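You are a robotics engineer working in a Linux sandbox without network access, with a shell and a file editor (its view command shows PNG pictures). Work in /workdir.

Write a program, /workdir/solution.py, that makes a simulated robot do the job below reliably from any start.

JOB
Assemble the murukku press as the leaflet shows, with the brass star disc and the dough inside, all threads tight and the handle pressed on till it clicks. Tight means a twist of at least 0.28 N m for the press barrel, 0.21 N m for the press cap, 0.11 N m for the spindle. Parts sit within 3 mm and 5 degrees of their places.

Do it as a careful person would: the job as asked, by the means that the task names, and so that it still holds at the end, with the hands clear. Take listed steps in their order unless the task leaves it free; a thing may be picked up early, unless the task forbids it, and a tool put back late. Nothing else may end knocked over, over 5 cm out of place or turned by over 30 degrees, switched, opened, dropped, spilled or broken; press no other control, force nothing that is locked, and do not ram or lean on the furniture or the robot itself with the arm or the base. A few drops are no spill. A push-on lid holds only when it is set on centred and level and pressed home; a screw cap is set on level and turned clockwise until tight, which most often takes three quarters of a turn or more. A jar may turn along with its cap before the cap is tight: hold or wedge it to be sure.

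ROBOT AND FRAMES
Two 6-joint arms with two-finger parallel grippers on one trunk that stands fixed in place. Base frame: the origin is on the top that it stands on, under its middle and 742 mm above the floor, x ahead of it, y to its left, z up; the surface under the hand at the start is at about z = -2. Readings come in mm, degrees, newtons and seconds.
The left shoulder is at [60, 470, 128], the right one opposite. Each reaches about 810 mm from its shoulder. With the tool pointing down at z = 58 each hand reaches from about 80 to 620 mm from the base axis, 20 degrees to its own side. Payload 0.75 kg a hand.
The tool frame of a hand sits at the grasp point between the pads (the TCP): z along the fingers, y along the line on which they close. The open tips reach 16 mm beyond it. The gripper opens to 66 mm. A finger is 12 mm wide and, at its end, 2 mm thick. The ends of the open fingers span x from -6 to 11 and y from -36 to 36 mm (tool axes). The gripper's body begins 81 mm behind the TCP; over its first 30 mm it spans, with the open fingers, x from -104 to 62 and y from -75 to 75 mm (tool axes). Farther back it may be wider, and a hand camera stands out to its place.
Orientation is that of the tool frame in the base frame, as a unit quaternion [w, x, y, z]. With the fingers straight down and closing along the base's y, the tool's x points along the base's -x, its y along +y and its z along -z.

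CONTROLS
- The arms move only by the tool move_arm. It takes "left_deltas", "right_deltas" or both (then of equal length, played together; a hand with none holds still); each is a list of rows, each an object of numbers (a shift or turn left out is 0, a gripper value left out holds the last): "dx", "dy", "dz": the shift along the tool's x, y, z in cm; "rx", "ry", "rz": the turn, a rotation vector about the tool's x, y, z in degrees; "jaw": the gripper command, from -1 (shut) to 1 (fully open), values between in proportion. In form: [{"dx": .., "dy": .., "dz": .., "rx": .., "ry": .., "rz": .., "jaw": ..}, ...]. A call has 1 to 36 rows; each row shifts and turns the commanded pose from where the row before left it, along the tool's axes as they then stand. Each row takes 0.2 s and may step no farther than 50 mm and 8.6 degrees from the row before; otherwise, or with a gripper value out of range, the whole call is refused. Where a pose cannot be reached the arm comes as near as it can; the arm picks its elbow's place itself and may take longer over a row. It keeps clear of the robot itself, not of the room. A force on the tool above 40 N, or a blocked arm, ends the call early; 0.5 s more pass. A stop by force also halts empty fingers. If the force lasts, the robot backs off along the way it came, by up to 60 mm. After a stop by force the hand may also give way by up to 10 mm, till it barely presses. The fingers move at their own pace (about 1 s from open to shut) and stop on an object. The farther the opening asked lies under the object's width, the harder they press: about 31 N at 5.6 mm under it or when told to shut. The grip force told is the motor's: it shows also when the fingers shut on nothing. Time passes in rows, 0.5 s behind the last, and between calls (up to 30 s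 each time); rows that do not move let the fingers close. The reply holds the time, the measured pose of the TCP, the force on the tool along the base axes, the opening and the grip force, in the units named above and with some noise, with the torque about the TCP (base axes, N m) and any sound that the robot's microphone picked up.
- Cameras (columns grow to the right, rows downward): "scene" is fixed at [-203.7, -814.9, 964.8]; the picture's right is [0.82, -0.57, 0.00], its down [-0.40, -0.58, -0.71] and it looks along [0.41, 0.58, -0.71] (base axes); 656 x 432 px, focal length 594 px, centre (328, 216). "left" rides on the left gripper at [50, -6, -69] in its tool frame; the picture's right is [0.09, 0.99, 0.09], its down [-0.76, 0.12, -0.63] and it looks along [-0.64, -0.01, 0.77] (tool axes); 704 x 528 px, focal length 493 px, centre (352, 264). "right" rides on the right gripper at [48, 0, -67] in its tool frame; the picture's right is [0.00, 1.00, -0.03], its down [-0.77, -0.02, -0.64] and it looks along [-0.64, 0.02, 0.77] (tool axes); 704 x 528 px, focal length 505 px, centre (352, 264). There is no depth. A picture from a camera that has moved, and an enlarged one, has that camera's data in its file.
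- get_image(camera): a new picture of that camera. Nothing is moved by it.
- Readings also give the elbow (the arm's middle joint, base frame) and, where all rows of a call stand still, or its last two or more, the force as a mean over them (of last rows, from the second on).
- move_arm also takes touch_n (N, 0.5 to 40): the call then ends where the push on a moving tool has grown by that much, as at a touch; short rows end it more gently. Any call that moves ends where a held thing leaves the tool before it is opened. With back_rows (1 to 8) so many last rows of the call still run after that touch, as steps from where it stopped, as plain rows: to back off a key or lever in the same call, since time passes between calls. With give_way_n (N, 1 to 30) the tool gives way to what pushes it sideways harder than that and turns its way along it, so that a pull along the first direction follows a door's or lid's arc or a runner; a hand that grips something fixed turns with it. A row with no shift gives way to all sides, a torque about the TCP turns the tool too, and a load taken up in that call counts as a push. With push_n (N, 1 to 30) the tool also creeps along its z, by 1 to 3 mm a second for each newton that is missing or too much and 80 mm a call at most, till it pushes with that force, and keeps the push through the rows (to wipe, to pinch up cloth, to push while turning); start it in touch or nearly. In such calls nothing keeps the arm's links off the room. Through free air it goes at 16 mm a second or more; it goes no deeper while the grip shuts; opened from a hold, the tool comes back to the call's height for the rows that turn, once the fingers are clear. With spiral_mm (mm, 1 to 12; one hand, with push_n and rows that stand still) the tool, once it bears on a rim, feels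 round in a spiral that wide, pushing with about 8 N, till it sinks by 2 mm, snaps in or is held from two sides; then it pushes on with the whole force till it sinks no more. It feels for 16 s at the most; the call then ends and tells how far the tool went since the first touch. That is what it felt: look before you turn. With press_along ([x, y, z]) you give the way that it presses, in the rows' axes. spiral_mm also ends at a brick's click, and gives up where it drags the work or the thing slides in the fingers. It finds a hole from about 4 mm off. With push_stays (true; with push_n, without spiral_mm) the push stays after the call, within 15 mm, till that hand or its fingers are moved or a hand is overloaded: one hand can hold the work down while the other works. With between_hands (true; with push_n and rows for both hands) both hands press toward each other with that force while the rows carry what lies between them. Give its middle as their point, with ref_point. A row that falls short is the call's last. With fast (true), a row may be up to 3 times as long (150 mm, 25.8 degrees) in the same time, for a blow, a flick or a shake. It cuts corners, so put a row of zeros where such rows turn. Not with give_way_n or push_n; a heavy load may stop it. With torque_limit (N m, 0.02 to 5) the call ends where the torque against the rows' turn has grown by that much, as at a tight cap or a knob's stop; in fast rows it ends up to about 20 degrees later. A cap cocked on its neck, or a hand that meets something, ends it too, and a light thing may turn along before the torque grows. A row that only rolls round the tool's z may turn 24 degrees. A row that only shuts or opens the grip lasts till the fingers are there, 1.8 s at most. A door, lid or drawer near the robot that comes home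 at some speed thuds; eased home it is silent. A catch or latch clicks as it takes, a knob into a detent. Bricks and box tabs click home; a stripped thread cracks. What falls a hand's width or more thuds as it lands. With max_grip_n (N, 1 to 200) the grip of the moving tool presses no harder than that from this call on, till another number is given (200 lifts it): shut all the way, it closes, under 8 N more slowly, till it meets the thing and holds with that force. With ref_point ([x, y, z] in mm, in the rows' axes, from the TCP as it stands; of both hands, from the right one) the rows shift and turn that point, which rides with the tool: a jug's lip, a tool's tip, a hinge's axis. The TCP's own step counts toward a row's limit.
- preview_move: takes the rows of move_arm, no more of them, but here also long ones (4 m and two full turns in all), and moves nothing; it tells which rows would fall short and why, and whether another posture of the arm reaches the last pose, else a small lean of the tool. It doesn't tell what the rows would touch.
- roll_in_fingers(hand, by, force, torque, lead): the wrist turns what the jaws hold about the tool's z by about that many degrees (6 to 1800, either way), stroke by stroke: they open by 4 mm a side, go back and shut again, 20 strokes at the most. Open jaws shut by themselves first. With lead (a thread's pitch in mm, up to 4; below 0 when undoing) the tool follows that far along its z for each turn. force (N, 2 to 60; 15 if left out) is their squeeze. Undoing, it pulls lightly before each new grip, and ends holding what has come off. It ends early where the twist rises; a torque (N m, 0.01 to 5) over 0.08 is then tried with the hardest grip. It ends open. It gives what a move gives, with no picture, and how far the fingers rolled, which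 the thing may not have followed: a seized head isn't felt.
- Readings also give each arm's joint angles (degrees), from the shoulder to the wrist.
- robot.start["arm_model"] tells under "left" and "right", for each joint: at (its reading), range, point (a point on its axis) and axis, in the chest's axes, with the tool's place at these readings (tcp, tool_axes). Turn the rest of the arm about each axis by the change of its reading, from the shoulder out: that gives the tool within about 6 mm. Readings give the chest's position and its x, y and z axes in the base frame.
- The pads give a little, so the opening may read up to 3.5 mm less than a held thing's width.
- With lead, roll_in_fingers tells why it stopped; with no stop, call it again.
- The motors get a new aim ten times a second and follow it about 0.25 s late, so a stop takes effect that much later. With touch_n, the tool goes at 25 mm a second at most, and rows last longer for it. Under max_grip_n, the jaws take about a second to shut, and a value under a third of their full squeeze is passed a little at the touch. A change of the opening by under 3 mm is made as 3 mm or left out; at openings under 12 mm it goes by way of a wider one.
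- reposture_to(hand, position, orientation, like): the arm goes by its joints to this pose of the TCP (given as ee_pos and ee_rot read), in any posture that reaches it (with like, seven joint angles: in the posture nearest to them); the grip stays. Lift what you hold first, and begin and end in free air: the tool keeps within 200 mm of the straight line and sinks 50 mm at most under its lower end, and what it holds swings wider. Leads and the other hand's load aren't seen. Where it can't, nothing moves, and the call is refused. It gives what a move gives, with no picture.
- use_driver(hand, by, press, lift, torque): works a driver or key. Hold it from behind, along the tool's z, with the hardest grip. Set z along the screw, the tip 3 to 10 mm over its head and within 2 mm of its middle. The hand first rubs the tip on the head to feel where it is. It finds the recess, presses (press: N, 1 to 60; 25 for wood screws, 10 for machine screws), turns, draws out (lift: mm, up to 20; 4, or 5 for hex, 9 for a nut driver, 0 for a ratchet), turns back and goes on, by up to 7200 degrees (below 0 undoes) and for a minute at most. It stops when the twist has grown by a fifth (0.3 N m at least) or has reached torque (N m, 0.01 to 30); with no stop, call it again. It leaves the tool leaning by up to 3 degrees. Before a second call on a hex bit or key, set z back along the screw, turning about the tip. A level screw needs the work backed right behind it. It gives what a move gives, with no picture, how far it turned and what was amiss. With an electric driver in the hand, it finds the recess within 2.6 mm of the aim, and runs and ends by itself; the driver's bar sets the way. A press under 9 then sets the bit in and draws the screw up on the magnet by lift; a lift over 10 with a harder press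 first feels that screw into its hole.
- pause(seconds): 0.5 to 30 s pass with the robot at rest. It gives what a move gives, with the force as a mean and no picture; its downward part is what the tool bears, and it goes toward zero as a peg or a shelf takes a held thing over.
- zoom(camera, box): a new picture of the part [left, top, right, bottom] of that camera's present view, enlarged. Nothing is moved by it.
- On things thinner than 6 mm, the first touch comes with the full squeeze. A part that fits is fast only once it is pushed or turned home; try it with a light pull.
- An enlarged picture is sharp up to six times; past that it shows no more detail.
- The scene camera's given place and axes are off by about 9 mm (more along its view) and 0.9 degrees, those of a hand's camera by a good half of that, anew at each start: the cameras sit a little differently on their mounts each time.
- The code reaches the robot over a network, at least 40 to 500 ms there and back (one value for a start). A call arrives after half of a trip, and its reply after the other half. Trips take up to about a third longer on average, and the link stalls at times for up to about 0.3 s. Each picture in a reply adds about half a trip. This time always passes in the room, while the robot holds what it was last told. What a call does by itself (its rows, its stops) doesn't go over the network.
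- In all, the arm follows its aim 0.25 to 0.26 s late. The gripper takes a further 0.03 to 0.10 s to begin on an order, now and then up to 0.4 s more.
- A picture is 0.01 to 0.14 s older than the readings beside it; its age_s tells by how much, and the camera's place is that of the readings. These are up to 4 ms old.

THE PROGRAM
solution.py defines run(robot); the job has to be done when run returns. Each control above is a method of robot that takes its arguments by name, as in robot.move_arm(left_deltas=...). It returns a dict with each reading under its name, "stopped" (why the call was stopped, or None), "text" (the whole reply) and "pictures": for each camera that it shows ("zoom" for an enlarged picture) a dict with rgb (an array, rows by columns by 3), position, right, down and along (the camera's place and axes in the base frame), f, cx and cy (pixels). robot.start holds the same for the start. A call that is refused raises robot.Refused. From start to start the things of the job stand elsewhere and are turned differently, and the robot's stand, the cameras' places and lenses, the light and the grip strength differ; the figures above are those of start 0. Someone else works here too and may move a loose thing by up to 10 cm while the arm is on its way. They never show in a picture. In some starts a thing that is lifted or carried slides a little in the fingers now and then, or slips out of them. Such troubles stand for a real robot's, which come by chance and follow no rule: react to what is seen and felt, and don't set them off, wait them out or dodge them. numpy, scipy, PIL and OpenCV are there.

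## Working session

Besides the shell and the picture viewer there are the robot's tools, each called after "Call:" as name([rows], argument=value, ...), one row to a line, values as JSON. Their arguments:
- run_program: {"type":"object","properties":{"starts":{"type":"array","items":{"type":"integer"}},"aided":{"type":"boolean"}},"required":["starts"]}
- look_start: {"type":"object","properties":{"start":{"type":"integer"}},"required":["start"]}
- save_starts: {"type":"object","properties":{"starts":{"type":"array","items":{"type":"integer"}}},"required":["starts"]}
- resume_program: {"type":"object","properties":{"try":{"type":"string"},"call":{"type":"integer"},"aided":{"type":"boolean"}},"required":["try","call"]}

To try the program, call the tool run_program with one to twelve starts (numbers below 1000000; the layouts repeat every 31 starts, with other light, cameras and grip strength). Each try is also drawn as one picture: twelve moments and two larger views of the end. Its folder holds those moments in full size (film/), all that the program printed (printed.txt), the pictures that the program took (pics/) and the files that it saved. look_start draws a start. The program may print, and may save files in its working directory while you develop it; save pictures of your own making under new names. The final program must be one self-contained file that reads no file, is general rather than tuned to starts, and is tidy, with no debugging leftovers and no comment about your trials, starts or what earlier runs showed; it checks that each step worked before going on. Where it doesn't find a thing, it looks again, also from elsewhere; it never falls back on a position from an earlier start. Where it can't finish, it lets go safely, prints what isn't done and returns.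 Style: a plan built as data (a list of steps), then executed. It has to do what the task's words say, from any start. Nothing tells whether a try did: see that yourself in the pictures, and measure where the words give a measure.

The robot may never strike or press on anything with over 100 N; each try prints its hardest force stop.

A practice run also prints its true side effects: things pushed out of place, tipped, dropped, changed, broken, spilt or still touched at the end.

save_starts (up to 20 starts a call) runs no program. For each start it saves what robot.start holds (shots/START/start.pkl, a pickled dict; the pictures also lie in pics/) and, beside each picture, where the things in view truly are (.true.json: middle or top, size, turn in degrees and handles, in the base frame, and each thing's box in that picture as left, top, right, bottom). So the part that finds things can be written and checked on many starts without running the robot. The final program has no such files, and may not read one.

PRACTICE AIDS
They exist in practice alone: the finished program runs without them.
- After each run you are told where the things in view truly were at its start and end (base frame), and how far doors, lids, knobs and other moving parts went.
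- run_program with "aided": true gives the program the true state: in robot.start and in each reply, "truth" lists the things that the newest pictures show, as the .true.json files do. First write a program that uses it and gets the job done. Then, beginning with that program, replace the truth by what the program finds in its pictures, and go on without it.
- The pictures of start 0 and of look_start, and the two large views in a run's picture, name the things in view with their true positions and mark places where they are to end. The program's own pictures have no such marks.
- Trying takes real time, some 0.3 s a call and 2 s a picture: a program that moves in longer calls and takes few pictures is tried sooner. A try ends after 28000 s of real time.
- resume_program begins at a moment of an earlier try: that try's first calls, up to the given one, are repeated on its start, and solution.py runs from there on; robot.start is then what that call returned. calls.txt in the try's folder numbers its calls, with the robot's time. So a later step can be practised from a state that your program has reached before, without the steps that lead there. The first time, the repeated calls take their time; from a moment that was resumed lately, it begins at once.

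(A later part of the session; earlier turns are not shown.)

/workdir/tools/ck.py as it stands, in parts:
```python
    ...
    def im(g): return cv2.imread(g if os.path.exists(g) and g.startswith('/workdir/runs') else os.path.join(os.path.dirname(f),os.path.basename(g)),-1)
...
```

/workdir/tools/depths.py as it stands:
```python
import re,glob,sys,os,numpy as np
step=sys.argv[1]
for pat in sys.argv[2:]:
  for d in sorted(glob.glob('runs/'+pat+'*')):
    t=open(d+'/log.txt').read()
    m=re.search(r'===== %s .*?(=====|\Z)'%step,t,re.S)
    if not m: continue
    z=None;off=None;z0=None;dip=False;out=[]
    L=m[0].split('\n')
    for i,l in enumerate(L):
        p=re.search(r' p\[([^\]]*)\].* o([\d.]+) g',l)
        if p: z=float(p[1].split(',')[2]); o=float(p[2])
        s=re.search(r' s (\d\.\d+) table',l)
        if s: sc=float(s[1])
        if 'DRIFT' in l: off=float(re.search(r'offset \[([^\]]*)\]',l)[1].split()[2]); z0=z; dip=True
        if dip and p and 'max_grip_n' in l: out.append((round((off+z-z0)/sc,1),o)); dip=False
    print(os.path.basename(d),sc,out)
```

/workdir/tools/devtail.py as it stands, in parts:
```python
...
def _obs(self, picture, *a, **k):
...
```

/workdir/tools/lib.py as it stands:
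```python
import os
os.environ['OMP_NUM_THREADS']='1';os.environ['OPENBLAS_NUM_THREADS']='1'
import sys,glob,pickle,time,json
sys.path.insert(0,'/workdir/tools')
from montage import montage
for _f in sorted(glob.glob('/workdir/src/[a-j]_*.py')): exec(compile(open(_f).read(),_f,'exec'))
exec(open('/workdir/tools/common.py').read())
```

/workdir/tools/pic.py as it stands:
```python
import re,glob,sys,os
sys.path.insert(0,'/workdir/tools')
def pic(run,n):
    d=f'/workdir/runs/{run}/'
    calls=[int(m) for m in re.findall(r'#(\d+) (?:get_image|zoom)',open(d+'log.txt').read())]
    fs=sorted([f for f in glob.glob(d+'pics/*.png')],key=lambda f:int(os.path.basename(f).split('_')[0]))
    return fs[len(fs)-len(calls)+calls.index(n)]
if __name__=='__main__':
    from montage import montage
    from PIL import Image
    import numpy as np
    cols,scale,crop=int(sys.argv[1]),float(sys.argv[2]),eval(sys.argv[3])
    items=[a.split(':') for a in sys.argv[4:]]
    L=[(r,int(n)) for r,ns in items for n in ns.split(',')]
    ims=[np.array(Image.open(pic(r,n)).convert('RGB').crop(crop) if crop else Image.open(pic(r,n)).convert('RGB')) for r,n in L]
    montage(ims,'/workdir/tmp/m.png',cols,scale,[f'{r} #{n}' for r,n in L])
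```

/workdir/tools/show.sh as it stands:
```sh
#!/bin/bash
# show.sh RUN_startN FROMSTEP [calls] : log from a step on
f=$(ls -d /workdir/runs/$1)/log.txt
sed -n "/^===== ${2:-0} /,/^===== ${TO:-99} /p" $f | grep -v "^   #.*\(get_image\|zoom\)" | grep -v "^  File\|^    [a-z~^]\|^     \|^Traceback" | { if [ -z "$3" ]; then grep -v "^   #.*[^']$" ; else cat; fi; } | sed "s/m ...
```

Call:
run_program(starts=[2,20,4,13,30,26,33,34,35,36,37,38], aided=true)

```text
start 2: the program ran to its end; ended at 898 s after 531 calls; force stops 0; side effects: none; picture: runs/050_start2/film.png
truly, at the start (base frame, mm): press tripod middle [351.0, -43.0, 29.0], turned -161.0 degrees; star disc middle [242.0, 211.0, 5.0], turned 101.0 degrees; dough roll middle [367.0, 288.0, 24.0], turned 29.0 degrees; piston middle [285.0, -291.0, 7.0], turned 103.0 degrees; press barrel middle [366.0, 183.0, 37.0], turned -47.0 degrees; press cap middle [419.0, -227.0, 9.0], turned 124.0 degrees; spindle middle [458.0, -344.0, 44.0], turned -40.0 degrees; wooden handle middle [320.0, -383.0, 4.0], turned -164.0 degrees; disc tray middle [315.0, 259.0, -2.0], turned -93.0 degrees; noodle disc middle [243.0, 313.0, 5.0], turned -93.0 degrees; murukku press leaflet middle [604.0, 23.0, 124.0], turned -84.0 degrees; spindle tray middle [373.0, -309.0, 8.0], turned -76.0 degrees
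truly, at the end (base frame, mm): press tripod middle [182.0, -97.0, 29.0], turned -98.0 degrees; dough roll middle [165.0, -97.0, 87.0], turned -26.0 degrees; piston middle [164.0, -96.0, 127.0], turned 125.0 degrees; press barrel middle [164.0, -95.0, 101.0], turned -93.0 degrees; press cap middle [164.0, -95.0, 150.0], turned 179.0 degrees; spindle middle [164.0, -95.0, 188.0], turned 0.0 degrees; wooden handle middle [164.0, -95.0, 233.0], turned -106.0 degrees; noodle disc middle [243.0, 313.0, 5.0], turned -93.0 degrees; disc tray middle [315.0, 259.0, -2.0], turned -93.0 degrees; spindle tray middle [372.0, -309.0, 8.0], turned -76.0 degrees; napkin middle [359.0, -570.0, 14.0], its own corners [[359.0, -552.0, -8.0], [357.0, -671.0, 0.0], [395.0, -684.0, -8.0], [426.0, -448.0, -8.0]], 30% lying open
ok 531 calls; real 1100 s

start 20: the program ran to its end; ended at 844 s after 521 calls; force stops 0; side effects: none; picture: runs/050_start20/film.png
truly, at the start (base frame, mm): press tripod middle [369.0, -39.0, 40.0], turned -173.0 degrees; star disc middle [201.0, 182.0, 12.0], turned 109.0 degrees; dough roll middle [348.0, 267.0, 33.0], turned 6.0 degrees; piston middle [210.0, -281.0, 15.0], turned -173.0 degrees; press barrel middle [345.0, 200.0, 48.0], turned -9.0 degrees; press cap middle [371.0, -246.0, 17.0], turned -65.0 degrees; spindle middle [389.0, -355.0, 55.0], turned 156.0 degrees; wooden handle middle [253.0, -386.0, 12.0], turned 179.0 degrees; disc tray middle [268.0, 235.0, 4.0], turned -84.0 degrees; murukku press leaflet middle [560.0, -100.0, 131.0], turned -87.0 degrees; spindle tray middle [300.0, -310.0, 16.0], turned -81.0 degrees; noodle disc middle [189.0, 274.0, 12.0], turned -84.0 degrees
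truly, at the end (base frame, mm): press tripod middle [166.0, -99.0, 40.0], turned -119.0 degrees; dough roll middle [150.0, -91.0, 103.0], turned -37.0 degrees; press barrel middle [149.0, -90.0, 118.0], turned 2.0 degrees; press cap middle [149.0, -90.0, 171.0], turned 30.0 degrees; spindle middle [149.0, -90.0, 212.0], turned -46.0 degrees; wooden handle middle [149.0, -90.0, 262.0], turned -103.0 degrees; spindle tray middle [299.0, -310.0, 16.0], turned -81.0 degrees; noodle disc middle [189.0, 274.0, 12.0], turned -84.0 degrees; disc tray middle [268.0, 235.0, 4.0], turned -84.0 degrees; napkin middle [279.0, -629.0, 21.0], its own corners [[280.0, -610.0, -1.0], [269.0, -729.0, 6.0], [306.0, -745.0, -1.0], [354.0, -512.0, -1.0]], 30% lying open; murukku press leaflet middle [560.0, -100.0, 131.0], turned -87.0 degrees
ok 521 calls; real 1090 s

start 4: the program ran to its end; ended at 1075 s after 561 calls; force stops 0; side effects: none; picture: runs/050_start4/film.png
truly, at the start (base frame, mm): press tripod middle [414.0, 16.0, 39.0], turned 159.0 degrees; star disc middle [295.0, 317.0, 10.0], turned -117.0 degrees; dough roll middle [438.0, 355.0, 32.0], turned -128.0 degrees; piston middle [220.0, -182.0, 15.0], turned -51.0 degrees; press barrel middle [425.0, 256.0, 47.0], turned -96.0 degrees; press cap middle [406.0, -185.0, 16.0], turned -42.0 degrees; spindle middle [368.0, -309.0, 54.0], turned -69.0 degrees; wooden handle middle [255.0, -295.0, 11.0], turned 153.0 degrees; spindle tray middle [321.0, -241.0, 16.0], turned -96.0 degrees; disc tray middle [379.0, 348.0, 3.0], turned -107.0 degrees; noodle disc middle [328.0, 418.0, 10.0], turned -107.0 degrees; murukku press leaflet middle [633.0, 139.0, 130.0], turned -94.0 degrees
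truly, at the end (base frame, mm): press tripod middle [137.0, -95.0, 39.0], turned 153.0 degrees; dough roll middle [146.0, -77.0, 102.0], turned 168.0 degrees; piston middle [145.0, -77.0, 145.0], turned -23.0 degrees; press barrel middle [146.0, -78.0, 117.0], turned -156.0 degrees; press cap middle [146.0, -78.0, 169.0], turned -9.0 degrees; spindle middle [146.0, -78.0, 210.0], turned -106.0 degrees; wooden handle middle [146.0, -78.0, 260.0], turned -103.0 degrees; spindle tray middle [321.0, -241.0, 16.0], turned -96.0 degrees; noodle disc middle [328.0, 418.0, 10.0], turned -107.0 degrees; disc tray middle [379.0, 348.0, 3.0], turned -107.0 degrees; napkin middle [294.0, -513.0, 20.0], its own corners [[296.0, -494.0, -2.0], [276.0, -612.0, 6.0], [311.0, -630.0, -2.0], [378.0, -402.0, -2.0]], 30% lying open; murukku press leaflet middle [633.0, 139.0, 130.0], turned -94.0 degrees
ok 561 calls; real 1301 s

start 13: the program ran to its end; ended at 947 s after 546 calls; force stops 0; side effects: none; picture: runs/050_start13/film.png
truly, at the start (base frame, mm): press tripod middle [275.0, -9.0, 33.0], turned 40.0 degrees; star disc middle [166.0, 196.0, 9.0], turned -47.0 degrees; dough roll middle [239.0, 350.0, 28.0], turned -180.0 degrees; piston middle [270.0, -245.0, 11.0], turned 151.0 degrees; press barrel middle [292.0, 246.0, 41.0], turned 127.0 degrees; press cap middle [384.0, -234.0, 12.0], turned 89.0 degrees; spindle middle [425.0, -329.0, 47.0], turned 2.0 degrees; wooden handle middle [311.0, -331.0, 8.0], turned -143.0 degrees; disc tray middle [213.0, 270.0, 1.0], turned -72.0 degrees; murukku press leaflet middle [518.0, 121.0, 127.0], turned -80.0 degrees; spindle tray middle [345.0, -284.0, 12.0], turned -83.0 degrees; noodle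 disc middle [130.0, 299.0, 9.0], turned -72.0 degrees
truly, at the end (base frame, mm): press tripod middle [167.0, -66.0, 33.0], turned 10.0 degrees; dough roll middle [172.0, -81.0, 92.0], turned -139.0 degrees; piston middle [170.0, -83.0, 132.0], turned 174.0 degrees; press barrel middle [170.0, -83.0, 106.0], turned -28.0 degrees; press cap middle [170.0, -83.0, 154.0], turned 66.0 degrees; spindle middle [170.0, -83.0, 193.0], turned 12.0 degrees; wooden handle middle [170.0, -83.0, 239.0], turned -106.0 degrees; spindle tray middle [344.0, -284.0, 12.0], turned -84.0 degrees; disc tray middle [213.0, 270.0, 1.0], turned -72.0 degrees; noodle disc middle [130.0, 299.0, 9.0], turned -72.0 degrees; napkin middle [382.0, -538.0, 18.0], its own corners [[379.0, -520.0, -5.0], [393.0, -638.0, 3.0], [432.0, -646.0, -5.0], [432.0, -408.0, -5.0]], 30% lying open; murukku press leaflet middle [518.0, 121.0, 127.0], turned -80.0 degrees
ok 546 calls; real 1213 s

start 30: the program ran to its end; ended at 961 s after 551 calls; force stops 0; side effects: none; picture: runs/050_start30/film.png
truly, at the start (base frame, mm): press tripod middle [305.0, -48.0, 40.0], turned 28.0 degrees; star disc middle [172.0, 153.0, 13.0], turned 104.0 degrees; dough roll middle [313.0, 256.0, 34.0], turned 109.0 degrees; piston middle [207.0, -270.0, 16.0], turned 137.0 degrees; press barrel middle [324.0, 155.0, 48.0], turned 176.0 degrees; press cap middle [365.0, -251.0, 18.0], turned -164.0 degrees; spindle middle [403.0, -367.0, 55.0], turned -121.0 degrees; wooden handle middle [263.0, -390.0, 13.0], turned 155.0 degrees; murukku press leaflet middle [552.0, -13.0, 132.0], turned -80.0 degrees; spindle tray middle [316.0, -320.0, 17.0], turned -82.0 degrees; disc tray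 middle [233.0, 211.0, 5.0], turned -81.0 degrees; noodle disc middle [153.0, 248.0, 13.0], turned -81.0 degrees
truly, at the end (base frame, mm): press tripod middle [137.0, -73.0, 40.0], turned 30.0 degrees; dough roll middle [148.0, -90.0, 103.0], turned 70.0 degrees; press barrel middle [147.0, -89.0, 117.0], turned -35.0 degrees; press cap middle [147.0, -89.0, 169.0], turned 14.0 degrees; spindle middle [147.0, -89.0, 210.0], turned 47.0 degrees; wooden handle middle [147.0, -89.0, 259.0], turned -98.0 degrees; spindle tray middle [316.0, -320.0, 17.0], turned -82.0 degrees; disc tray middle [233.0, 211.0, 5.0], turned -81.0 degrees; noodle disc middle [153.0, 248.0, 13.0], turned -81.0 degrees; napkin middle [353.0, -624.0, 22.0], its own corners [[351.0, -605.0, 0.0], [358.0, -724.0, 7.0], [397.0, -734.0, 0.0], [410.0, -497.0, 0.0]], 30% lying open; murukku press leaflet middle [552.0, -13.0, 132.0], turned -80.0 degrees
set the barrel into the ring: stopped in row 16 (left hand): the held thing left the tool; the commanded pose is now the measured 
ok 551 calls; real 1201 s

start 26: the program ran to its end; ended at 1039 s after 602 calls; force stops 0; side effects: none; picture: runs/050_start26/film.png
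truly, at the start (base frame, mm): press tripod middle [274.0, -58.0, 36.0], turned 29.0 degrees; star disc middle [237.0, 149.0, 11.0], turned -81.0 degrees; dough roll middle [313.0, 301.0, 31.0], turned -179.0 degrees; piston middle [233.0, -312.0, 14.0], turned -117.0 degrees; press barrel middle [333.0, 226.0, 44.0], turned 61.0 degrees; press cap middle [371.0, -259.0, 15.0], turned -112.0 degrees; spindle middle [405.0, -345.0, 51.0], turned 37.0 degrees; wooden handle middle [304.0, -377.0, 11.0], turned 152.0 degrees; disc tray middle [274.0, 232.0, 4.0], turned -62.0 degrees; noodle disc middle [189.0, 243.0, 11.0], turned -62.0 degrees; murukku press leaflet middle [570.0, -39.0, 130.0], turned -84.0 degrees; spindle tray middle [322.0, -334.0, 15.0], turned -76.0 degrees
truly, at the end (base frame, mm): press tripod middle [153.0, -70.0, 36.0], turned 14.0 degrees; dough roll middle [158.0, -90.0, 95.0], turned 128.0 degrees; press barrel middle [157.0, -88.0, 109.0], turned -8.0 degrees; press cap middle [157.0, -88.0, 158.0], turned -69.0 degrees; spindle middle [157.0, -88.0, 197.0], turned -130.0 degrees; wooden handle middle [157.0, -88.0, 243.0], turned -104.0 degrees; spindle tray middle [322.0, -334.0, 15.0], turned -76.0 degrees; disc tray middle [274.0, 232.0, 4.0], turned -62.0 degrees; noodle disc middle [189.0, 243.0, 11.0], turned -62.0 degrees; napkin middle [360.0, -625.0, 20.0], its own corners [[358.0, -607.0, -2.0], [362.0, -726.0, 6.0], [401.0, -737.0, -2.0], [420.0, -500.0, -2.0]], 30% lying open; murukku press leaflet middle [570.0, -39.0, 130.0], turned -84.0 degrees
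ok 602 calls; real 1314 s

start 33: the program ran to its end; ended at 986 s after 522 calls; force stops 0; side effects: none; picture: runs/050_start33/film.png
truly, at the start (base frame, mm): press tripod middle [351.0, -43.0, 29.0], turned -161.0 degrees; star disc middle [242.0, 211.0, 5.0], turned 101.0 degrees; dough roll middle [367.0, 288.0, 24.0], turned 29.0 degrees; piston middle [285.0, -291.0, 7.0], turned 103.0 degrees; press barrel middle [366.0, 183.0, 37.0], turned -47.0 degrees; press cap middle [419.0, -227.0, 9.0], turned 124.0 degrees; spindle middle [458.0, -344.0, 44.0], turned -40.0 degrees; wooden handle middle [320.0, -383.0, 4.0], turned -164.0 degrees; disc tray middle [315.0, 259.0, -2.0], turned -93.0 degrees; noodle disc middle [243.0, 313.0, 5.0], turned -93.0 degrees; murukku press leaflet middle [604.0, 23.0, 124.0], turned -84.0 degrees; spindle tray middle [373.0, -309.0, 8.0], turned -76.0 degrees
truly, at the end (base frame, mm): press tripod middle [171.0, -100.0, 29.0], turned -134.0 degrees; dough roll middle [157.0, -89.0, 88.0], turned -91.0 degrees; piston middle [158.0, -88.0, 128.0], turned 138.0 degrees; press barrel middle [159.0, -88.0, 101.0], turned -93.0 degrees; press cap middle [159.0, -88.0, 150.0], turned -178.0 degrees; spindle middle [159.0, -88.0, 188.0], turned -4.0 degrees; wooden handle middle [159.0, -88.0, 233.0], turned -105.0 degrees; noodle disc middle [243.0, 313.0, 5.0], turned -93.0 degrees; disc tray middle [315.0, 259.0, -2.0], turned -93.0 degrees; spindle tray middle [371.0, -309.0, 8.0], turned -77.0 degrees; napkin middle [359.0, -570.0, 14.0], its own corners [[359.0, -552.0, -8.0], [357.0, -671.0, 0.0], [395.0, -684.0, -8.0], [426.0, -448.0, -8.0]], 30% lying open
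put the dough into the barrel: the dough has been moved
ok 522 calls; real 1158 s

start 34: the program ran to its end; ended at 1003 s after 606 calls; force stops 2, the hardest at 40 N; side effects: none; picture: runs/050_start34/film.png
truly, at the start (base frame, mm): press tripod middle [298.0, 23.0, 36.0], turned 18.0 degrees; star disc middle [253.0, 236.0, 12.0], turned 86.0 degrees; dough roll middle [394.0, 338.0, 31.0], turned -29.0 degrees; piston middle [261.0, -207.0, 14.0], turned 161.0 degrees; press barrel middle [388.0, 225.0, 44.0], turned -60.0 degrees; press cap middle [396.0, -216.0, 16.0], turned -165.0 degrees; spindle middle [376.0, -309.0, 50.0], turned -6.0 degrees; wooden handle middle [265.0, -310.0, 11.0], turned -174.0 degrees; disc tray middle [323.0, 282.0, 5.0], turned -98.0 degrees; noodle disc middle [264.0, 344.0, 12.0], turned -98.0 degrees; spindle tray middle [337.0, -253.0, 15.0], turned -94.0 degrees; murukku press leaflet middle [627.0, 47.0, 132.0], turned -87.0 degrees
truly, at the end (base frame, mm): press tripod middle [155.0, -68.0, 36.0], turned 29.0 degrees; dough roll middle [164.0, -83.0, 92.0], turned -94.0 degrees; piston middle [164.0, -83.0, 131.0], turned 171.0 degrees; press barrel middle [163.0, -83.0, 106.0], turned 48.0 degrees; press cap middle [163.0, -83.0, 153.0], turned 84.0 degrees; spindle middle [163.0, -83.0, 189.0], turned -56.0 degrees; wooden handle middle [163.0, -83.0, 234.0], turned -105.0 degrees; noodle disc middle [264.0, 344.0, 12.0], turned -98.0 degrees; disc tray middle [323.0, 282.0, 5.0], turned -98.0 degrees; spindle tray middle [336.0, -253.0, 15.0], turned -94.0 degrees; napkin middle [356.0, -536.0, 22.0], its own corners [[356.0, -517.0, -1.0], [349.0, -636.0, 7.0], [386.0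, -650.0, -1.0], [428.0, -416.0, -1.0]], 30% lying open
lay the star disc into the ring: the star disc does not sit right
lay the star disc into the ring: the fingers have missed the star disc
lay the star disc into the ring: stopped in row 2 (right hand): the force on the tool passed its limit at 40 N (the readings are f
ok 606 calls; real 1253 s

start 35: the program ran to its end; ended at 1023 s after 616 calls; force stops 0; side effects: none; picture: runs/050_start35/film.png
truly, at the start (base frame, mm): press tripod middle [414.0, 16.0, 39.0], turned 159.0 degrees; star disc middle [295.0, 317.0, 10.0], turned -117.0 degrees; dough roll middle [438.0, 355.0, 32.0], turned -128.0 degrees; piston middle [220.0, -182.0, 15.0], turned -51.0 degrees; press barrel middle [425.0, 256.0, 47.0], turned -96.0 degrees; press cap middle [406.0, -185.0, 16.0], turned -42.0 degrees; spindle middle [368.0, -309.0, 54.0], turned -69.0 degrees; wooden handle middle [255.0, -295.0, 11.0], turned 153.0 degrees; spindle tray middle [321.0, -241.0, 16.0], turned -96.0 degrees; disc tray middle [379.0, 348.0, 3.0], turned -107.0 degrees; noodle disc middle [328.0, 418.0, 10.0], turned -107.0 degrees; murukku press leaflet middle [633.0, 139.0, 130.0], turned -94.0 degrees
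truly, at the end (base frame, mm): press tripod middle [133.0, -68.0, 39.0], turned 43.0 degrees; dough roll middle [148.0, -80.0, 102.0], turned 168.0 degrees; piston middle [146.0, -82.0, 145.0], turned -17.0 degrees; press barrel middle [146.0, -82.0, 116.0], turned -178.0 degrees; press cap middle [146.0, -82.0, 169.0], turned -20.0 degrees; spindle middle [146.0, -82.0, 210.0], turned -98.0 degrees; wooden handle middle [146.0, -82.0, 260.0], turned -103.0 degrees; noodle disc middle [328.0, 418.0, 10.0], turned -107.0 degrees; spindle tray middle [321.0, -241.0, 16.0], turned -96.0 degrees; disc tray middle [379.0, 348.0, 3.0], turned -107.0 degrees; napkin middle [294.0, -513.0, 20.0], its own corners [[296.0, -494.0, -2.0], [276.0, -612.0, 6.0], [311.0, -630.0, -2.0], [378.0, -402.0, -2.0]], 30% lying open; murukku press leaflet middle [633.0, 139.0, 130.0], turned -94.0 degrees
lay the piston on the dough: stopped in row 6 (right hand): the held thing left the tool; the commanded pose is now the measured o
ok 616 calls; real 1293 s

start 36: the program ran to its end; ended at 1069 s after 527 calls; force stops 0; side effects: none; picture: runs/050_start36/film.png
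truly, at the start (base frame, mm): press tripod middle [287.0, -35.0, 35.0], turned 105.0 degrees; star disc middle [210.0, 192.0, 9.0], turned 79.0 degrees; dough roll middle [310.0, 312.0, 29.0], turned -138.0 degrees; piston middle [228.0, -250.0, 11.0], turned -80.0 degrees; press barrel middle [341.0, 196.0, 43.0], turned -174.0 degrees; press cap middle [379.0, -209.0, 13.0], turned -63.0 degrees; spindle middle [386.0, -292.0, 50.0], turned 133.0 degrees; wooden handle middle [263.0, -344.0, 8.0], turned -149.0 degrees; disc tray middle [275.0, 244.0, 1.0], turned -88.0 degrees; noodle disc middle [205.0, 296.0, 9.0], turned -88.0 degrees; murukku press leaflet middle [552.0, 43.0, 127.0], turned -89.0 degrees; spindle tray middle [309.0, -276.0, 12.0], turned -76.0 degrees
truly, at the end (base frame, mm): press tripod middle [134.0, -94.0, 35.0], turned 131.0 degrees; dough roll middle [149.0, -82.0, 97.0], turned 170.0 degrees; piston middle [148.0, -81.0, 139.0], turned -48.0 degrees; press barrel middle [148.0, -82.0, 111.0], turned -89.0 degrees; press cap middle [148.0, -82.0, 162.0], turned -16.0 degrees; spindle middle [148.0, -82.0, 203.0], turned 43.0 degrees; wooden handle middle [148.0, -82.0, 251.0], turned -103.0 degrees; spindle tray middle [309.0, -276.0, 12.0], turned -76.0 degrees; noodle disc middle [205.0, 296.0, 9.0], turned -88.0 degrees; disc tray middle [275.0, 244.0, 1.0], turned -88.0 degrees; napkin middle [304.0, -591.0, 18.0], its own corners [[304.0, -573.0, -5.0], [298.0, -692.0, 3.0], [335.0, -706.0, -5.0], [375.0, -472.0, -5.0]], 30% lying open; murukku press leaflet middle [552.0, 43.0, 127.0], turned -89.0 degrees
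ok 527 calls; real 1320 s

start 37: the program ran to its end; ended at 1143 s after 578 calls; force stops 0; side effects: none; picture: runs/050_start37/film.png
truly, at the start (base frame, mm): press tripod middle [190.0, -39.0, 30.0], turned 92.0 degrees; star disc middle [108.0, 168.0, 5.0], turned -129.0 degrees; dough roll middle [254.0, 248.0, 25.0], turned -33.0 degrees; piston middle [259.0, -277.0, 7.0], turned -14.0 degrees; press barrel middle [246.0, 129.0, 38.0], turned 174.0 degrees; press cap middle [409.0, -247.0, 8.0], turned 70.0 degrees; spindle middle [418.0, -325.0, 45.0], turned 145.0 degrees; wooden handle middle [320.0, -343.0, 4.0], turned -179.0 degrees; murukku press leaflet middle [537.0, 44.0, 123.0], turned -76.0 degrees; disc tray middle [181.0, 202.0, -3.0], turned -102.0 degrees; noodle disc middle [128.0, 268.0, 5.0], turned -102.0 degrees; spindle tray middle [353.0, -296.0, 8.0], turned -77.0 degrees
truly, at the end (base frame, mm): press tripod middle [140.0, -68.0, 30.0], turned 11.0 degrees; dough roll middle [145.0, -86.0, 91.0], turned -92.0 degrees; piston middle [144.0, -86.0, 133.0], turned 24.0 degrees; press barrel middle [144.0, -86.0, 105.0], turned -132.0 degrees; press cap middle [144.0, -86.0, 156.0], turned -160.0 degrees; spindle middle [144.0, -86.0, 196.0], turned 175.0 degrees; wooden handle middle [144.0, -86.0, 243.0], turned -104.0 degrees; spindle tray middle [353.0, -296.0, 8.0], turned -77.0 degrees; noodle disc middle [128.0, 268.0, 5.0], turned -102.0 degrees; disc tray middle [181.0, 202.0, -3.0], turned -102.0 degrees; napkin middle [387.0, -581.0, 13.0], its own corners [[383.0, -562.0, -9.0], [400.0, -680.0, -1.0], [439.0, -687.0, -9.0], [434.0, -449.0, -9.0]], 30% lying open; murukku press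 leaflet middle [537.0, 44.0, 123.0], turned -76.0 degrees
stand the tripod within reach: the tripod has been moved
ok 578 calls; real 1394 s

start 38: the program ran to its end; ended at 1153 s after 599 calls; force stops 0; side effects: none; picture: runs/050_start38/film.png
truly, at the start (base frame, mm): press tripod middle [364.0, -21.0, 34.0], turned 149.0 degrees; star disc middle [314.0, 204.0, 9.0], turned -108.0 degrees; dough roll middle [444.0, 280.0, 29.0], turned 92.0 degrees; piston middle [151.0, -238.0, 11.0], turned -106.0 degrees; press barrel middle [440.0, 154.0, 43.0], turned -60.0 degrees; press cap middle [318.0, -232.0, 13.0], turned 121.0 degrees; spindle middle [347.0, -316.0, 49.0], turned -111.0 degrees; wooden handle middle [220.0, -323.0, 8.0], turned -20.0 degrees; disc tray middle [386.0, 236.0, 1.0], turned -103.0 degrees; murukku press leaflet middle [596.0, -116.0, 127.0], turned -98.0 degrees; noodle disc middle [332.0, 300.0, 9.0], turned -103.0 degrees; spindle tray middle [261.0, -275.0, 12.0], turned -79.0 degrees
truly, at the end (base frame, mm): press tripod middle [144.0, -95.0, 34.0], turned 166.0 degrees; star disc middle [149.0, -78.0, 64.0], turned -172.0 degrees; dough roll middle [148.0, -78.0, 95.0], turned 36.0 degrees; piston middle [148.0, -78.0, 137.0], turned -60.0 degrees; press barrel middle [148.0, -77.0, 110.0], turned -52.0 degrees; press cap middle [148.0, -77.0, 160.0], turned -129.0 degrees; spindle middle [148.0, -77.0, 200.0], turned -150.0 degrees; wooden handle middle [148.0, -77.0, 248.0], turned 77.0 degrees; spindle tray middle [261.0, -275.0, 12.0], turned -79.0 degrees; noodle disc middle [332.0, 300.0, 9.0], turned -103.0 degrees; disc tray middle [386.0, 236.0, 1.0], turned -103.0 degrees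; napkin middle [229.0, -608.0, 18.0], its own corners [[233.0, -590.0, -5.0], [204.0, -705.0, 3.0], [238.0, -727.0, -5.0], [322.0, -504.0, -5.0]], 30% lying open; murukku press leaflet middle [596.0, -116.0, 127.0], turned -98.0 degrees
lay the star disc into the ring: stopped in row 12 (left hand): the held thing left the tool; the commanded pose is now the measur
ok 599 calls; real 1407 s
```

```bash
cd /workdir; python tools/depths.py 5 050 | tr '\n' ';'; echo; python tools/depths.py 6 050 | tr '\n' ';'; echo; for p in barrel cap spindle; do echo $p; grep -h "BETWEEN $p" runs/050_*/log.txt | sed 's/  */ /g; s/ 0\./ ./g; s/-0\./-./g; s/BETWEEN [a-z]*//; s/in tool//' | awk 'NR%3==1' | head -14 | paste - -; done
```

```text
050_start13 0.992 [(-38.1, 54.4)];050_start2 0.987 [(-35.3, 54.8)];050_start20 1.07 [(-37.5, 57.9)];050_start26 1.0 [(-33.6, 55.1)];050_start30 1.058 [(-37.2, 57.4)];050_start33 0.986 [(-33.8, 54.7)];050_start34 0.954 [(-34.5, 52.6)];050_start35 1.067 [(-33.4, 57.8)];050_start36 1.042 [(-37.2, 56.8)];050_start37 1.026 [(-33.5, 56.2)];050_start38 1.03 [(-35.2, 56.2)];050_start4 1.066 [(-34.0, 58.1)];
050_start13 0.992 [(-23.1, 25.8)];050_start2 0.986 [(-23.6, 25.5)];050_start20 1.071 [(-23.9, 27.3)];050_start26 0.999 [(-23.8, 26.1)];050_start30 1.058 [(-23.6, 27.0)];050_start33 0.985 [(-24.0, 25.8)];050_start34 0.954 [(-22.0, 25.1)];050_start35 1.067 [(-24.8, 27.0)];050_start36 1.042 [(-22.5, 26.7)];050_start37 1.026 [(-22.3, 26.3)];050_start38 1.03 [(-24.4, 26.4)];050_start4 1.066 [(-22.9, 27.2)];
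barrel
  [ 1.95 -.65 -.64] q .96 n 137  [ .71 .32 14.06]	  [ .72 -.04 -.86] q .92 n 109  [ 1.77 -.02 15.03]
  [ .65 -.15 -.77] q .96 n 114  [ 1.59 -.89 14.46]	  [ .89 -.89 -.25] q .99 n 108  [ .83 -.05 15.19]
  [ .94 .56 -.81] q .95 n 132  [ .02 -.06 15.74]	  [ .54 -.36 -1.07] q .96 n 142  [ 1.12 .05 15.4 ]
  [-.1 -.89 -.5 ] q .99 n 146  [ .82 -.42 14.18]	  [-.03 .62 -1.58] q .96 n 109  [ .93 .02 16.92]
  [-.25 -.12 -1.04] q .96 n 126  [ .6 -.74 16.01]	  [-.11 -.51 -.36] q .97 n 136  [-.3 -.07 16.43]
  [-.13 -.5 -1.64] q .99 n 134  [-.16 -.47 18.68]	  [ .1 .23 -.3 ] q 1.00 n 111  [ .19 .07 15.14]
cap
  [ 1.05 .21 -.39] q .87 n 147  [ 1.46 .21 13.42]	  [-.04 -.24 -.55] q .91 n 142  [ .39 .14 15.4 ]
  [ .14 .71 -.81] q .90 n 144  [ 1.03 .54 14.92]	  [1. .25 .48] q .89 n 142  [ .9 .79 14.18]
  [-.13 .18 .7 ] q .93 n 147  [ .48 .01 15.14]	  [ .08 .62 -.35] q .88 n 147  [ 1.51 .24 14.61]
  [-.15 .23 .11] q .88 n 148  [ .54 -.29 14.45]	  [ .23 .56 -.36] q .93 n 150  [ 2.39 -.28 17.42]
  [-.18 -.35 -.94] q .89 n 125  [ .12 .08 14.66]	  [-.01 .26 -1.14] q .95 n 149  [ .46 .03 17.09]
  [ .58 .7 -.73] q .93 n 147  [ 1.72 .11 16.14]	  [ .08 .42 -.79] q .90 n 146  [ .69 .36 15.88]
  [-.04 1.14 -1.01] q .91 n 124  [ 1.05 .16 17.48]	
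spindle
  [ .39 .14 -.55] q .86 n 66  [ .71 -. 14.46]	  [ .09 .47 -.18] q .84 n 67  [ .78 -. 16.2 ]
  [ .16 1.94 -.08] q .77 n 66  [ 3.66 .27 15.48]	  [ .17 .33 -.08] q .87 n 68  [ .34 .61 14.89]
  [ .09 .05 -.69] q .84 n 67  [ 1.07 .62 16.31]	  [ 1.03 -.64 -.13] q .82 n 68  [ 1.1 -.1 14.54]
  [ .48 -.19 -.2 ] q .77 n 69  [ .02 .49 14.14]	  [ .76 2.37 -.27] q .75 n 64  [ 4.2 -.43 14.03]
  [ .05 .43 -1.25] q .73 n 67  [ .53 .06 17.5 ]	  [ .21 .26 -1.12] q .87 n 67  [ .42 -.08 17.15]
  [0.01 .16 .11] q .80 n 66  [ .31 .51 15.44]	  [ .28 .35 -.47] q .85 n 66  [ .7 -.25 15.52]
  [ .16 .72 -.28] q .75 n 67  [ .44 .5 14.58]	  [-.01 .19 -1.34] q .84 n 67  [ .43 .19 15.33]
```

```bash
cd /workdir && W=165 TO=3 tools/show.sh 050_start34 2 c | head -90
```

```text
===== 2 lay the star disc into the ring
 #65 t157 mv 23} p[281.3, -329.2, 208.0] F[-2.6, 1.1, -9.4] M[0.07, -.35, -.04] o66.0 g0.1 
 #66 t164 mv 29} p[156.2, -70.6, 117.4] F[-3.1, 20.3, -4.3] M[-.46, -.02, .09] o18.1 g0.0 
 seen tripod:0.95/1.0 | cost 216.3 s .953 table -1.5 new [] .6s
 #68 t167 mv 2, 'max_grip_n': 200.0} p[154.9, -71.3, 118.2] F[-2.2, 8.1, 1.1] M[0.24, -.02, .02] o64.3 g0.1 
 #69 t173 mv 23} p[254.7, 230.8, 57.1] F[8.7, -10.8, -4.0] M[0.19, .29, .04] o64.3 g0.0 
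 seen star disc:1.00/1.0 | cost 218.8 s .954 table -1.5 new [] .3s
 #71 t175 mv 6} p[255.2, 234.0, 52.7] F[2.9, -4.9, 3.2] M[0.2, .14, .03] o64.3 g0.1 
 #73 t176 mv 2} p[254.4, 235.8, 51.0] F[5.9, -5.3, 1.9] M[0.25, .27, .03] o64.3 g0.1 
 settled 1 calls, miss [0.75 .82 -1.66 -.52 -.4 -.15]
 #74 t178 mv 6} p[253.3, 235.2, 31.6] F[1.1, 1.7, 6.4] M[0.27, .32, .01] o64.3 g0.1 
 #75 t179 mv 2} p[255.1, 233.3, 31.8] F[-7.6, 8.5, 1.8] M[0.04, .04, .04] o64.3 g0.1 
 #76 t180 mv 2} p[256.1, 233.5, 31.7] F[0.5, -.4, 5.9] M[0.07, .06, -.03] o64.3 g0.1 
 #77 t181 mv 2} p[254.0, 234.7, 30.3] F[3.8, -2.1, 4.0] M[0.09, .14, .03] o64.3 g0.0 
 settled 3 calls, miss [0.12 -.21 .19 .28 -.15 .5 ]
 #78 t183 mv 5} p[253.6, 235.6, 27.5] F[-2.0, 1.3, 3.6] M[-.01, -.04, .04] o64.3 g0.1 
 DIP 3.2 [-.53 1.04 -2.75]
 #79 t184 mv 2, 'max_grip_n': 200.0} p[253.5, 235.7, 27.3] F[-2.6, 3.4, 2.0] M[-.35, -.28, .04] o50.8 g33.6 
 #80 t192 mv 30} p[205.9, -42.3, 164.3] F[-3.9, 13.4, -7.4] M[-.38, -.07, .07] o50.8 g32.8 
 LOAD star disc foot [4.42 .05 14.95] lean [-12.3 .35] moved [0.26 .25 .24] q .99 .99 3 vs truth (([-2.34, .63, 2.14]), 3)
 seen tripod:0.85/1.0 | cost 219.7 s .954 table -1.5 new [] 2.2s
 #82 t198 mv 12} p[161.3, -75.3, 110.7] F[0.6, .0, 3.6] M[0.47, .14, -.04] o50.8 g32.7 
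 LOAD star disc foot [4.45 .04 14.91] lean [-12.35 .26] moved [0.03 -.01 -.04] q .92 .94 3 vs truth (([-1.29, 1.05, .65]), 2)
 #84 t200 mv 5} p[158.2, -73.4, 97.8] F[0.3, 1.5, 4.3] M[0.29, -.02, .03] o50.8 g32.7 
 #85 t201 mv 2} p[159.6, -74.4, 94.9] F[-4.3, 20.1, -3.6] M[-.41, -.19, .0] o50.8 g32.9 
 #86 t202 mv 2} p[160.2, -74.1, 94.6] F[1.3, -7.2, -1.2] M[-.38, -.06, .03] o50.8 g32.4 
 settled 2 calls, miss [0.43 -.76 5.57 .02 .2 -.17]
 LOAD star disc foot [4.43 .07 14.92] lean [-12.31 .33] moved [-.02 .03 .02] q 1.0 1.0 3 vs truth (([-1.61, .57, .53]), 0)
 DRIFT [0.16 -.07] [0.8] offset [0.3 -.7 5.56]
 #88 t204 mv 5} p[161.1, -72.5, 91.2] F[-2.6, 14.2, 1.1] M[0.19, .02, .03] o50.8 g33.3 
 DIP 5.6 [0.92 1.76 -3.41]
 LOAD star disc foot [4.48 .07 14.86] lean [-12.41 .33] moved [0.05 -. -.06] q .98 .98 3 vs truth (([-1.7 , .37, .17]), 0)
 DRIFT [0.33 -.01] [0.84] offset [1.04 1.05 2.2 ]
 MOVED star disc [161.0, -72.0, 76.0] [160.0, -73.0, 63.0] 0
 #90 t205 mv 2, 'max_grip_n': 200.0} p[165.5, -71.8, 90.2] F[-.1, 6.5, 2.5] M[0.19, -.01, -.01] o64.3 g0.0 
 #91 t206 mv 2} p[165.7, -71.3, 89.3] F[2.1, -11.8, 4.6] M[0.42, .19, -.04] o64.8 g0.0 
 #92 t213 mv 32} p[275.5, 329.2, 210.4] F[0.8, -2.7, -6.6] M[-.18, -.38, .01] o64.8 g0.1 
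 #93 t218 mv 17} p[153.9, -68.7, 183.5] F[-2.2, -16.3, -6.3] M[0.34, .01, -.06] o66.0 g0.1 
 seen tripod:0.85/1.0 star disc:0.79/1.0 | cost 237.9 s .954 table -1.4 new [] 2.5s
 INSPECT star disc proud 16.02 tilt 2.0 [156.08 -75.36 76.85] moved [-1.85 -2.7 ] vs truth (([-2.93, -2.4 , 14.85]), 0) tripod yaw 43.0
!! lay the star disc into the ring: the star disc does not sit right
 #95 t222 mv 2} p[153.4, -67.9, 183.3] F[0.3, 2.2, 1.0] M[-.32, .11, .04] o66.0 g0.1 
 #96 t223 mv 4} p[154.4, -68.7, 183.4] F[2.0, 11.1, 1.9] M[0.3, -.17, -.05] o66.0 g0.1 
 seen tripod:0.86/1.0 star disc:0.80/1.0 | cost 255.2 s .954 table -1.3 new [] 1.6s
 INSPECT star disc proud 15.79 tilt 2.1 [156.03 -74.94 76.71] moved [-.7 -1.79] vs truth (([-2.98, -1.99, 14.71]), 0) tripod yaw 43.0
 #98 t226 mv 2, 'max_grip_n': 200.0} p[154.4, -68.7, 183.4] F[2.1, 10.8, .6] M[0.34, -.2, -.04] o66.0 g0.1 
 #99 t230 mv 12} p[157.1, -68.2, 121.0] F[4.2, 16.6, 2.3] M[-.39, .02, .04] o66.0 g0.1 
 seen tripod:0.83/0.7 star disc:0.97/0.9 | cost 239.8 s .954 table -1.4 new ['star disc'] 3.2s
 #101 t235 mv 7} p[158.0, -66.3, 106.2] F[-3.0, -14.9, -3.9] M[0.31, -.01, -.01] o66.0 g0.1 
 #103 t236 mv 2} p[156.6, -68.9, 105.6] F[4.5, 15.4, .5] M[-.36, -.02, .09] o66.0 g0.0 
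 settled 1 calls, miss [-.2 -1.46 -.61 -.23 .02 -.2 ]
 #104 t238 mv 6} p[157.0, -65.4, 92.1] F[0.4, 2.9, 20.0] M[-.7, -.36, -.28] o65.7 g0.0 
 #105 t239 mv 2} p[157.0, -65.4, 92.0] F[-2.6, 2.9, 29.2] M[-.85, -.54, -.3] o65.7 g0.0 
 #106 t240 mv 2} p[157.0, -65.4, 92.0] F[-2.8, -2.3, 29.4] M[-.41, -.64, -.48] o65.7 g0.0 
 #107 t242 mv 2} p[157.1, -65.6, 92.3] F[1.3, 11.9, 4.4] M[0.05, -.26, -.07] o65.9 g0.1 
 settled 3 calls, miss [0.21 2.24 10.16 1.25 -.03 .41]
 #108 t244 mv 12} p[157.0, -65.6, 92.0] F[-4.3, -13.5, 24.7] M[-.68, -.25, -.06] o65.7 g0.0 
 DIP 13.1 [-.07 -.04 -.35]
 #109 t246 mv 2, 'max_grip_n': 200.0} p[160.4, -65.0, 83.9] F[1.5, -3.8, 13.7] M[-.36, -.04, .12] o0.0 g25.7 
!! lay the star disc into the ring: the fingers have missed the star disc
 #110 t247 mv 2} p[160.4, -65.0, 84.0] F[1.0, 4.9, 4.6] M[-.37, .01, .0] o0.0 g25.9 
 #111 t252 mv 17} p[155.1, -70.1, 178.0] F[-3.6, -14.4, -5.8] M[0.22, -.07, .03] o0.0 g25.5 
 seen tripod:0.84/1.0 star disc:0.81/1.0 | cost 256.5 s .954 table -1.3 new [] 2.5s
 INSPECT star disc proud 15.58 tilt 2.0 [156.16 -75.05 76.5 ] moved [-.51 -2.27] vs truth (([-2.86, -2.09, 14.5 ]), 0) tripod yaw 43.0
 #113 t256 mv 2, 'max_grip_n': 200.0} p[155.1, -70.1, 177.7] F[-4.6, -16.8, -7.0] M[0.35, -.17, -.04] o64.2 g0.1 
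 #114 t260 mv 14} p[155.1, -71.4, 120.5] F[3.7, 14.6, 1.3] M[-.41, .15, -.06] o64.2 g0.0 
 seen tripod:0.92/0.6 star disc:0.84/0.8 | cost 242.6 s .954 table -1.3 new ['star disc'] 3.1s
 #116 t266 mv 8} p[157.3, -68.5, 104.8] F[-1.5, -15.3, -2.2] M[0.29, .04, .04] o64.2 g0.1 
 settled 0 calls, miss [0.57 -.29 -. -.36 -.08 -.19]
 #118 t268 mv 6} p[156.7, -68.2, 91.5] F[-2.5, 1.6, 25.1] M[-1.41, -.05, -.37] o65.2 g3.5 
 #119 t269 mv 2} p[156.3, -68.1, 91.8] F[-5.2, -3.8, 34.2] M[-1.96, -.29, -.47] o65.9 g5.8 
 #120 t270 mv 2} p[158.0, -63.8, 92.8] F[-7.6, -22.9, 22.3] M[-1.44, -.06, -.27] o65.2 g3.0 
 #121 t271 mv 2} p[157.9, -63.9, 92.6] F[0.3, .2, 3.6] M[0.0, -.04, .02] o64.3 g0.9 STOP:stopped in row 2 (right hand): the force on the tool passed its limit at 40 
!! lay the star disc into the ring: stopped in row 2 (right hand): the force on the tool passed its limit at 40 N (the readings are from after the stop); the command
 #122 t272 mv 2} p[157.2, -59.5, 91.1] F[-.3, 3.1, 6.3] M[-.37, -.08, -.01] o64.2 g0.1 ['stops so far: 1, the hardest at 40 N']
 #123 t278 mv 20} p[156.3, -64.4, 172.3] F[-3.2, -14.3, -6.8] M[0.27, -.1, -.01] o64.2 g0.0 ['stops so far: 1, the hardest at 40 N']
 seen tripod:0.87/1.0 star disc:0.99/1.0 | cost 244.5 s .954 table -1.3 new [] .7s
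 INSPECT star disc proud 2.28 tilt .1 [157.32 -71.98 63.24] moved [0.91 .67] vs truth (([-1.68, 1.02, 1.24]), 0) tripod yaw 43.0
== checkpoint s2 124 real 441 s
===== 3 set the barrel into the ring
```

```bash
cd /workdir && cat tools/ck.py; python - <<'E'
import cv2,numpy as np
ims=[cv2.imread(f'runs/050_start34/ov_{n:04d}_obs.jpg') for n in (94,100,124)]
import sys; sys.path.insert(0,'tools')
from pic import pic
raw=[cv2.imread(pic('050_start34',n)) for n in (94,100,124)]
c=lambda im: cv2.resize(im[0:300,180:520],None,fx=1.3,fy=1.3)
cv2.imwrite('tmp/m.png',np.vstack([np.hstack([c(i) for i in ims]),np.hstack([c(i) for i in raw])]))
E
```

```text
exec(open('/workdir/tools/lib.py').read())
def load(f):
    f=glob.glob('/workdir/runs/'+f)[0]
    st=re.search(r'start(\d+)',f)[1]; g=f'/workdir/shots/{st}/start.pkl'; FAKE=type('R',(),dict(start=pickle.load(open(g,'rb')) if os.path.exists(g) else None))
    def im(g): return cv2.imread(g if os.path.exists(g) and g.startswith('/workdir/runs') else os.path.join(os.path.dirname(f),os.path.basename(g)),-1)
    class U(pickle.Unpickler):
        def persistent_load(s, i): return FAKE if i[0]=='robot' else im(i[1]) if i[0]=='image' else globals()[i[1]] if i[0]=='class' else next(p for p in PARTS if p.name==i[1])
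    return U(open(f,'rb')).load()[1]
```

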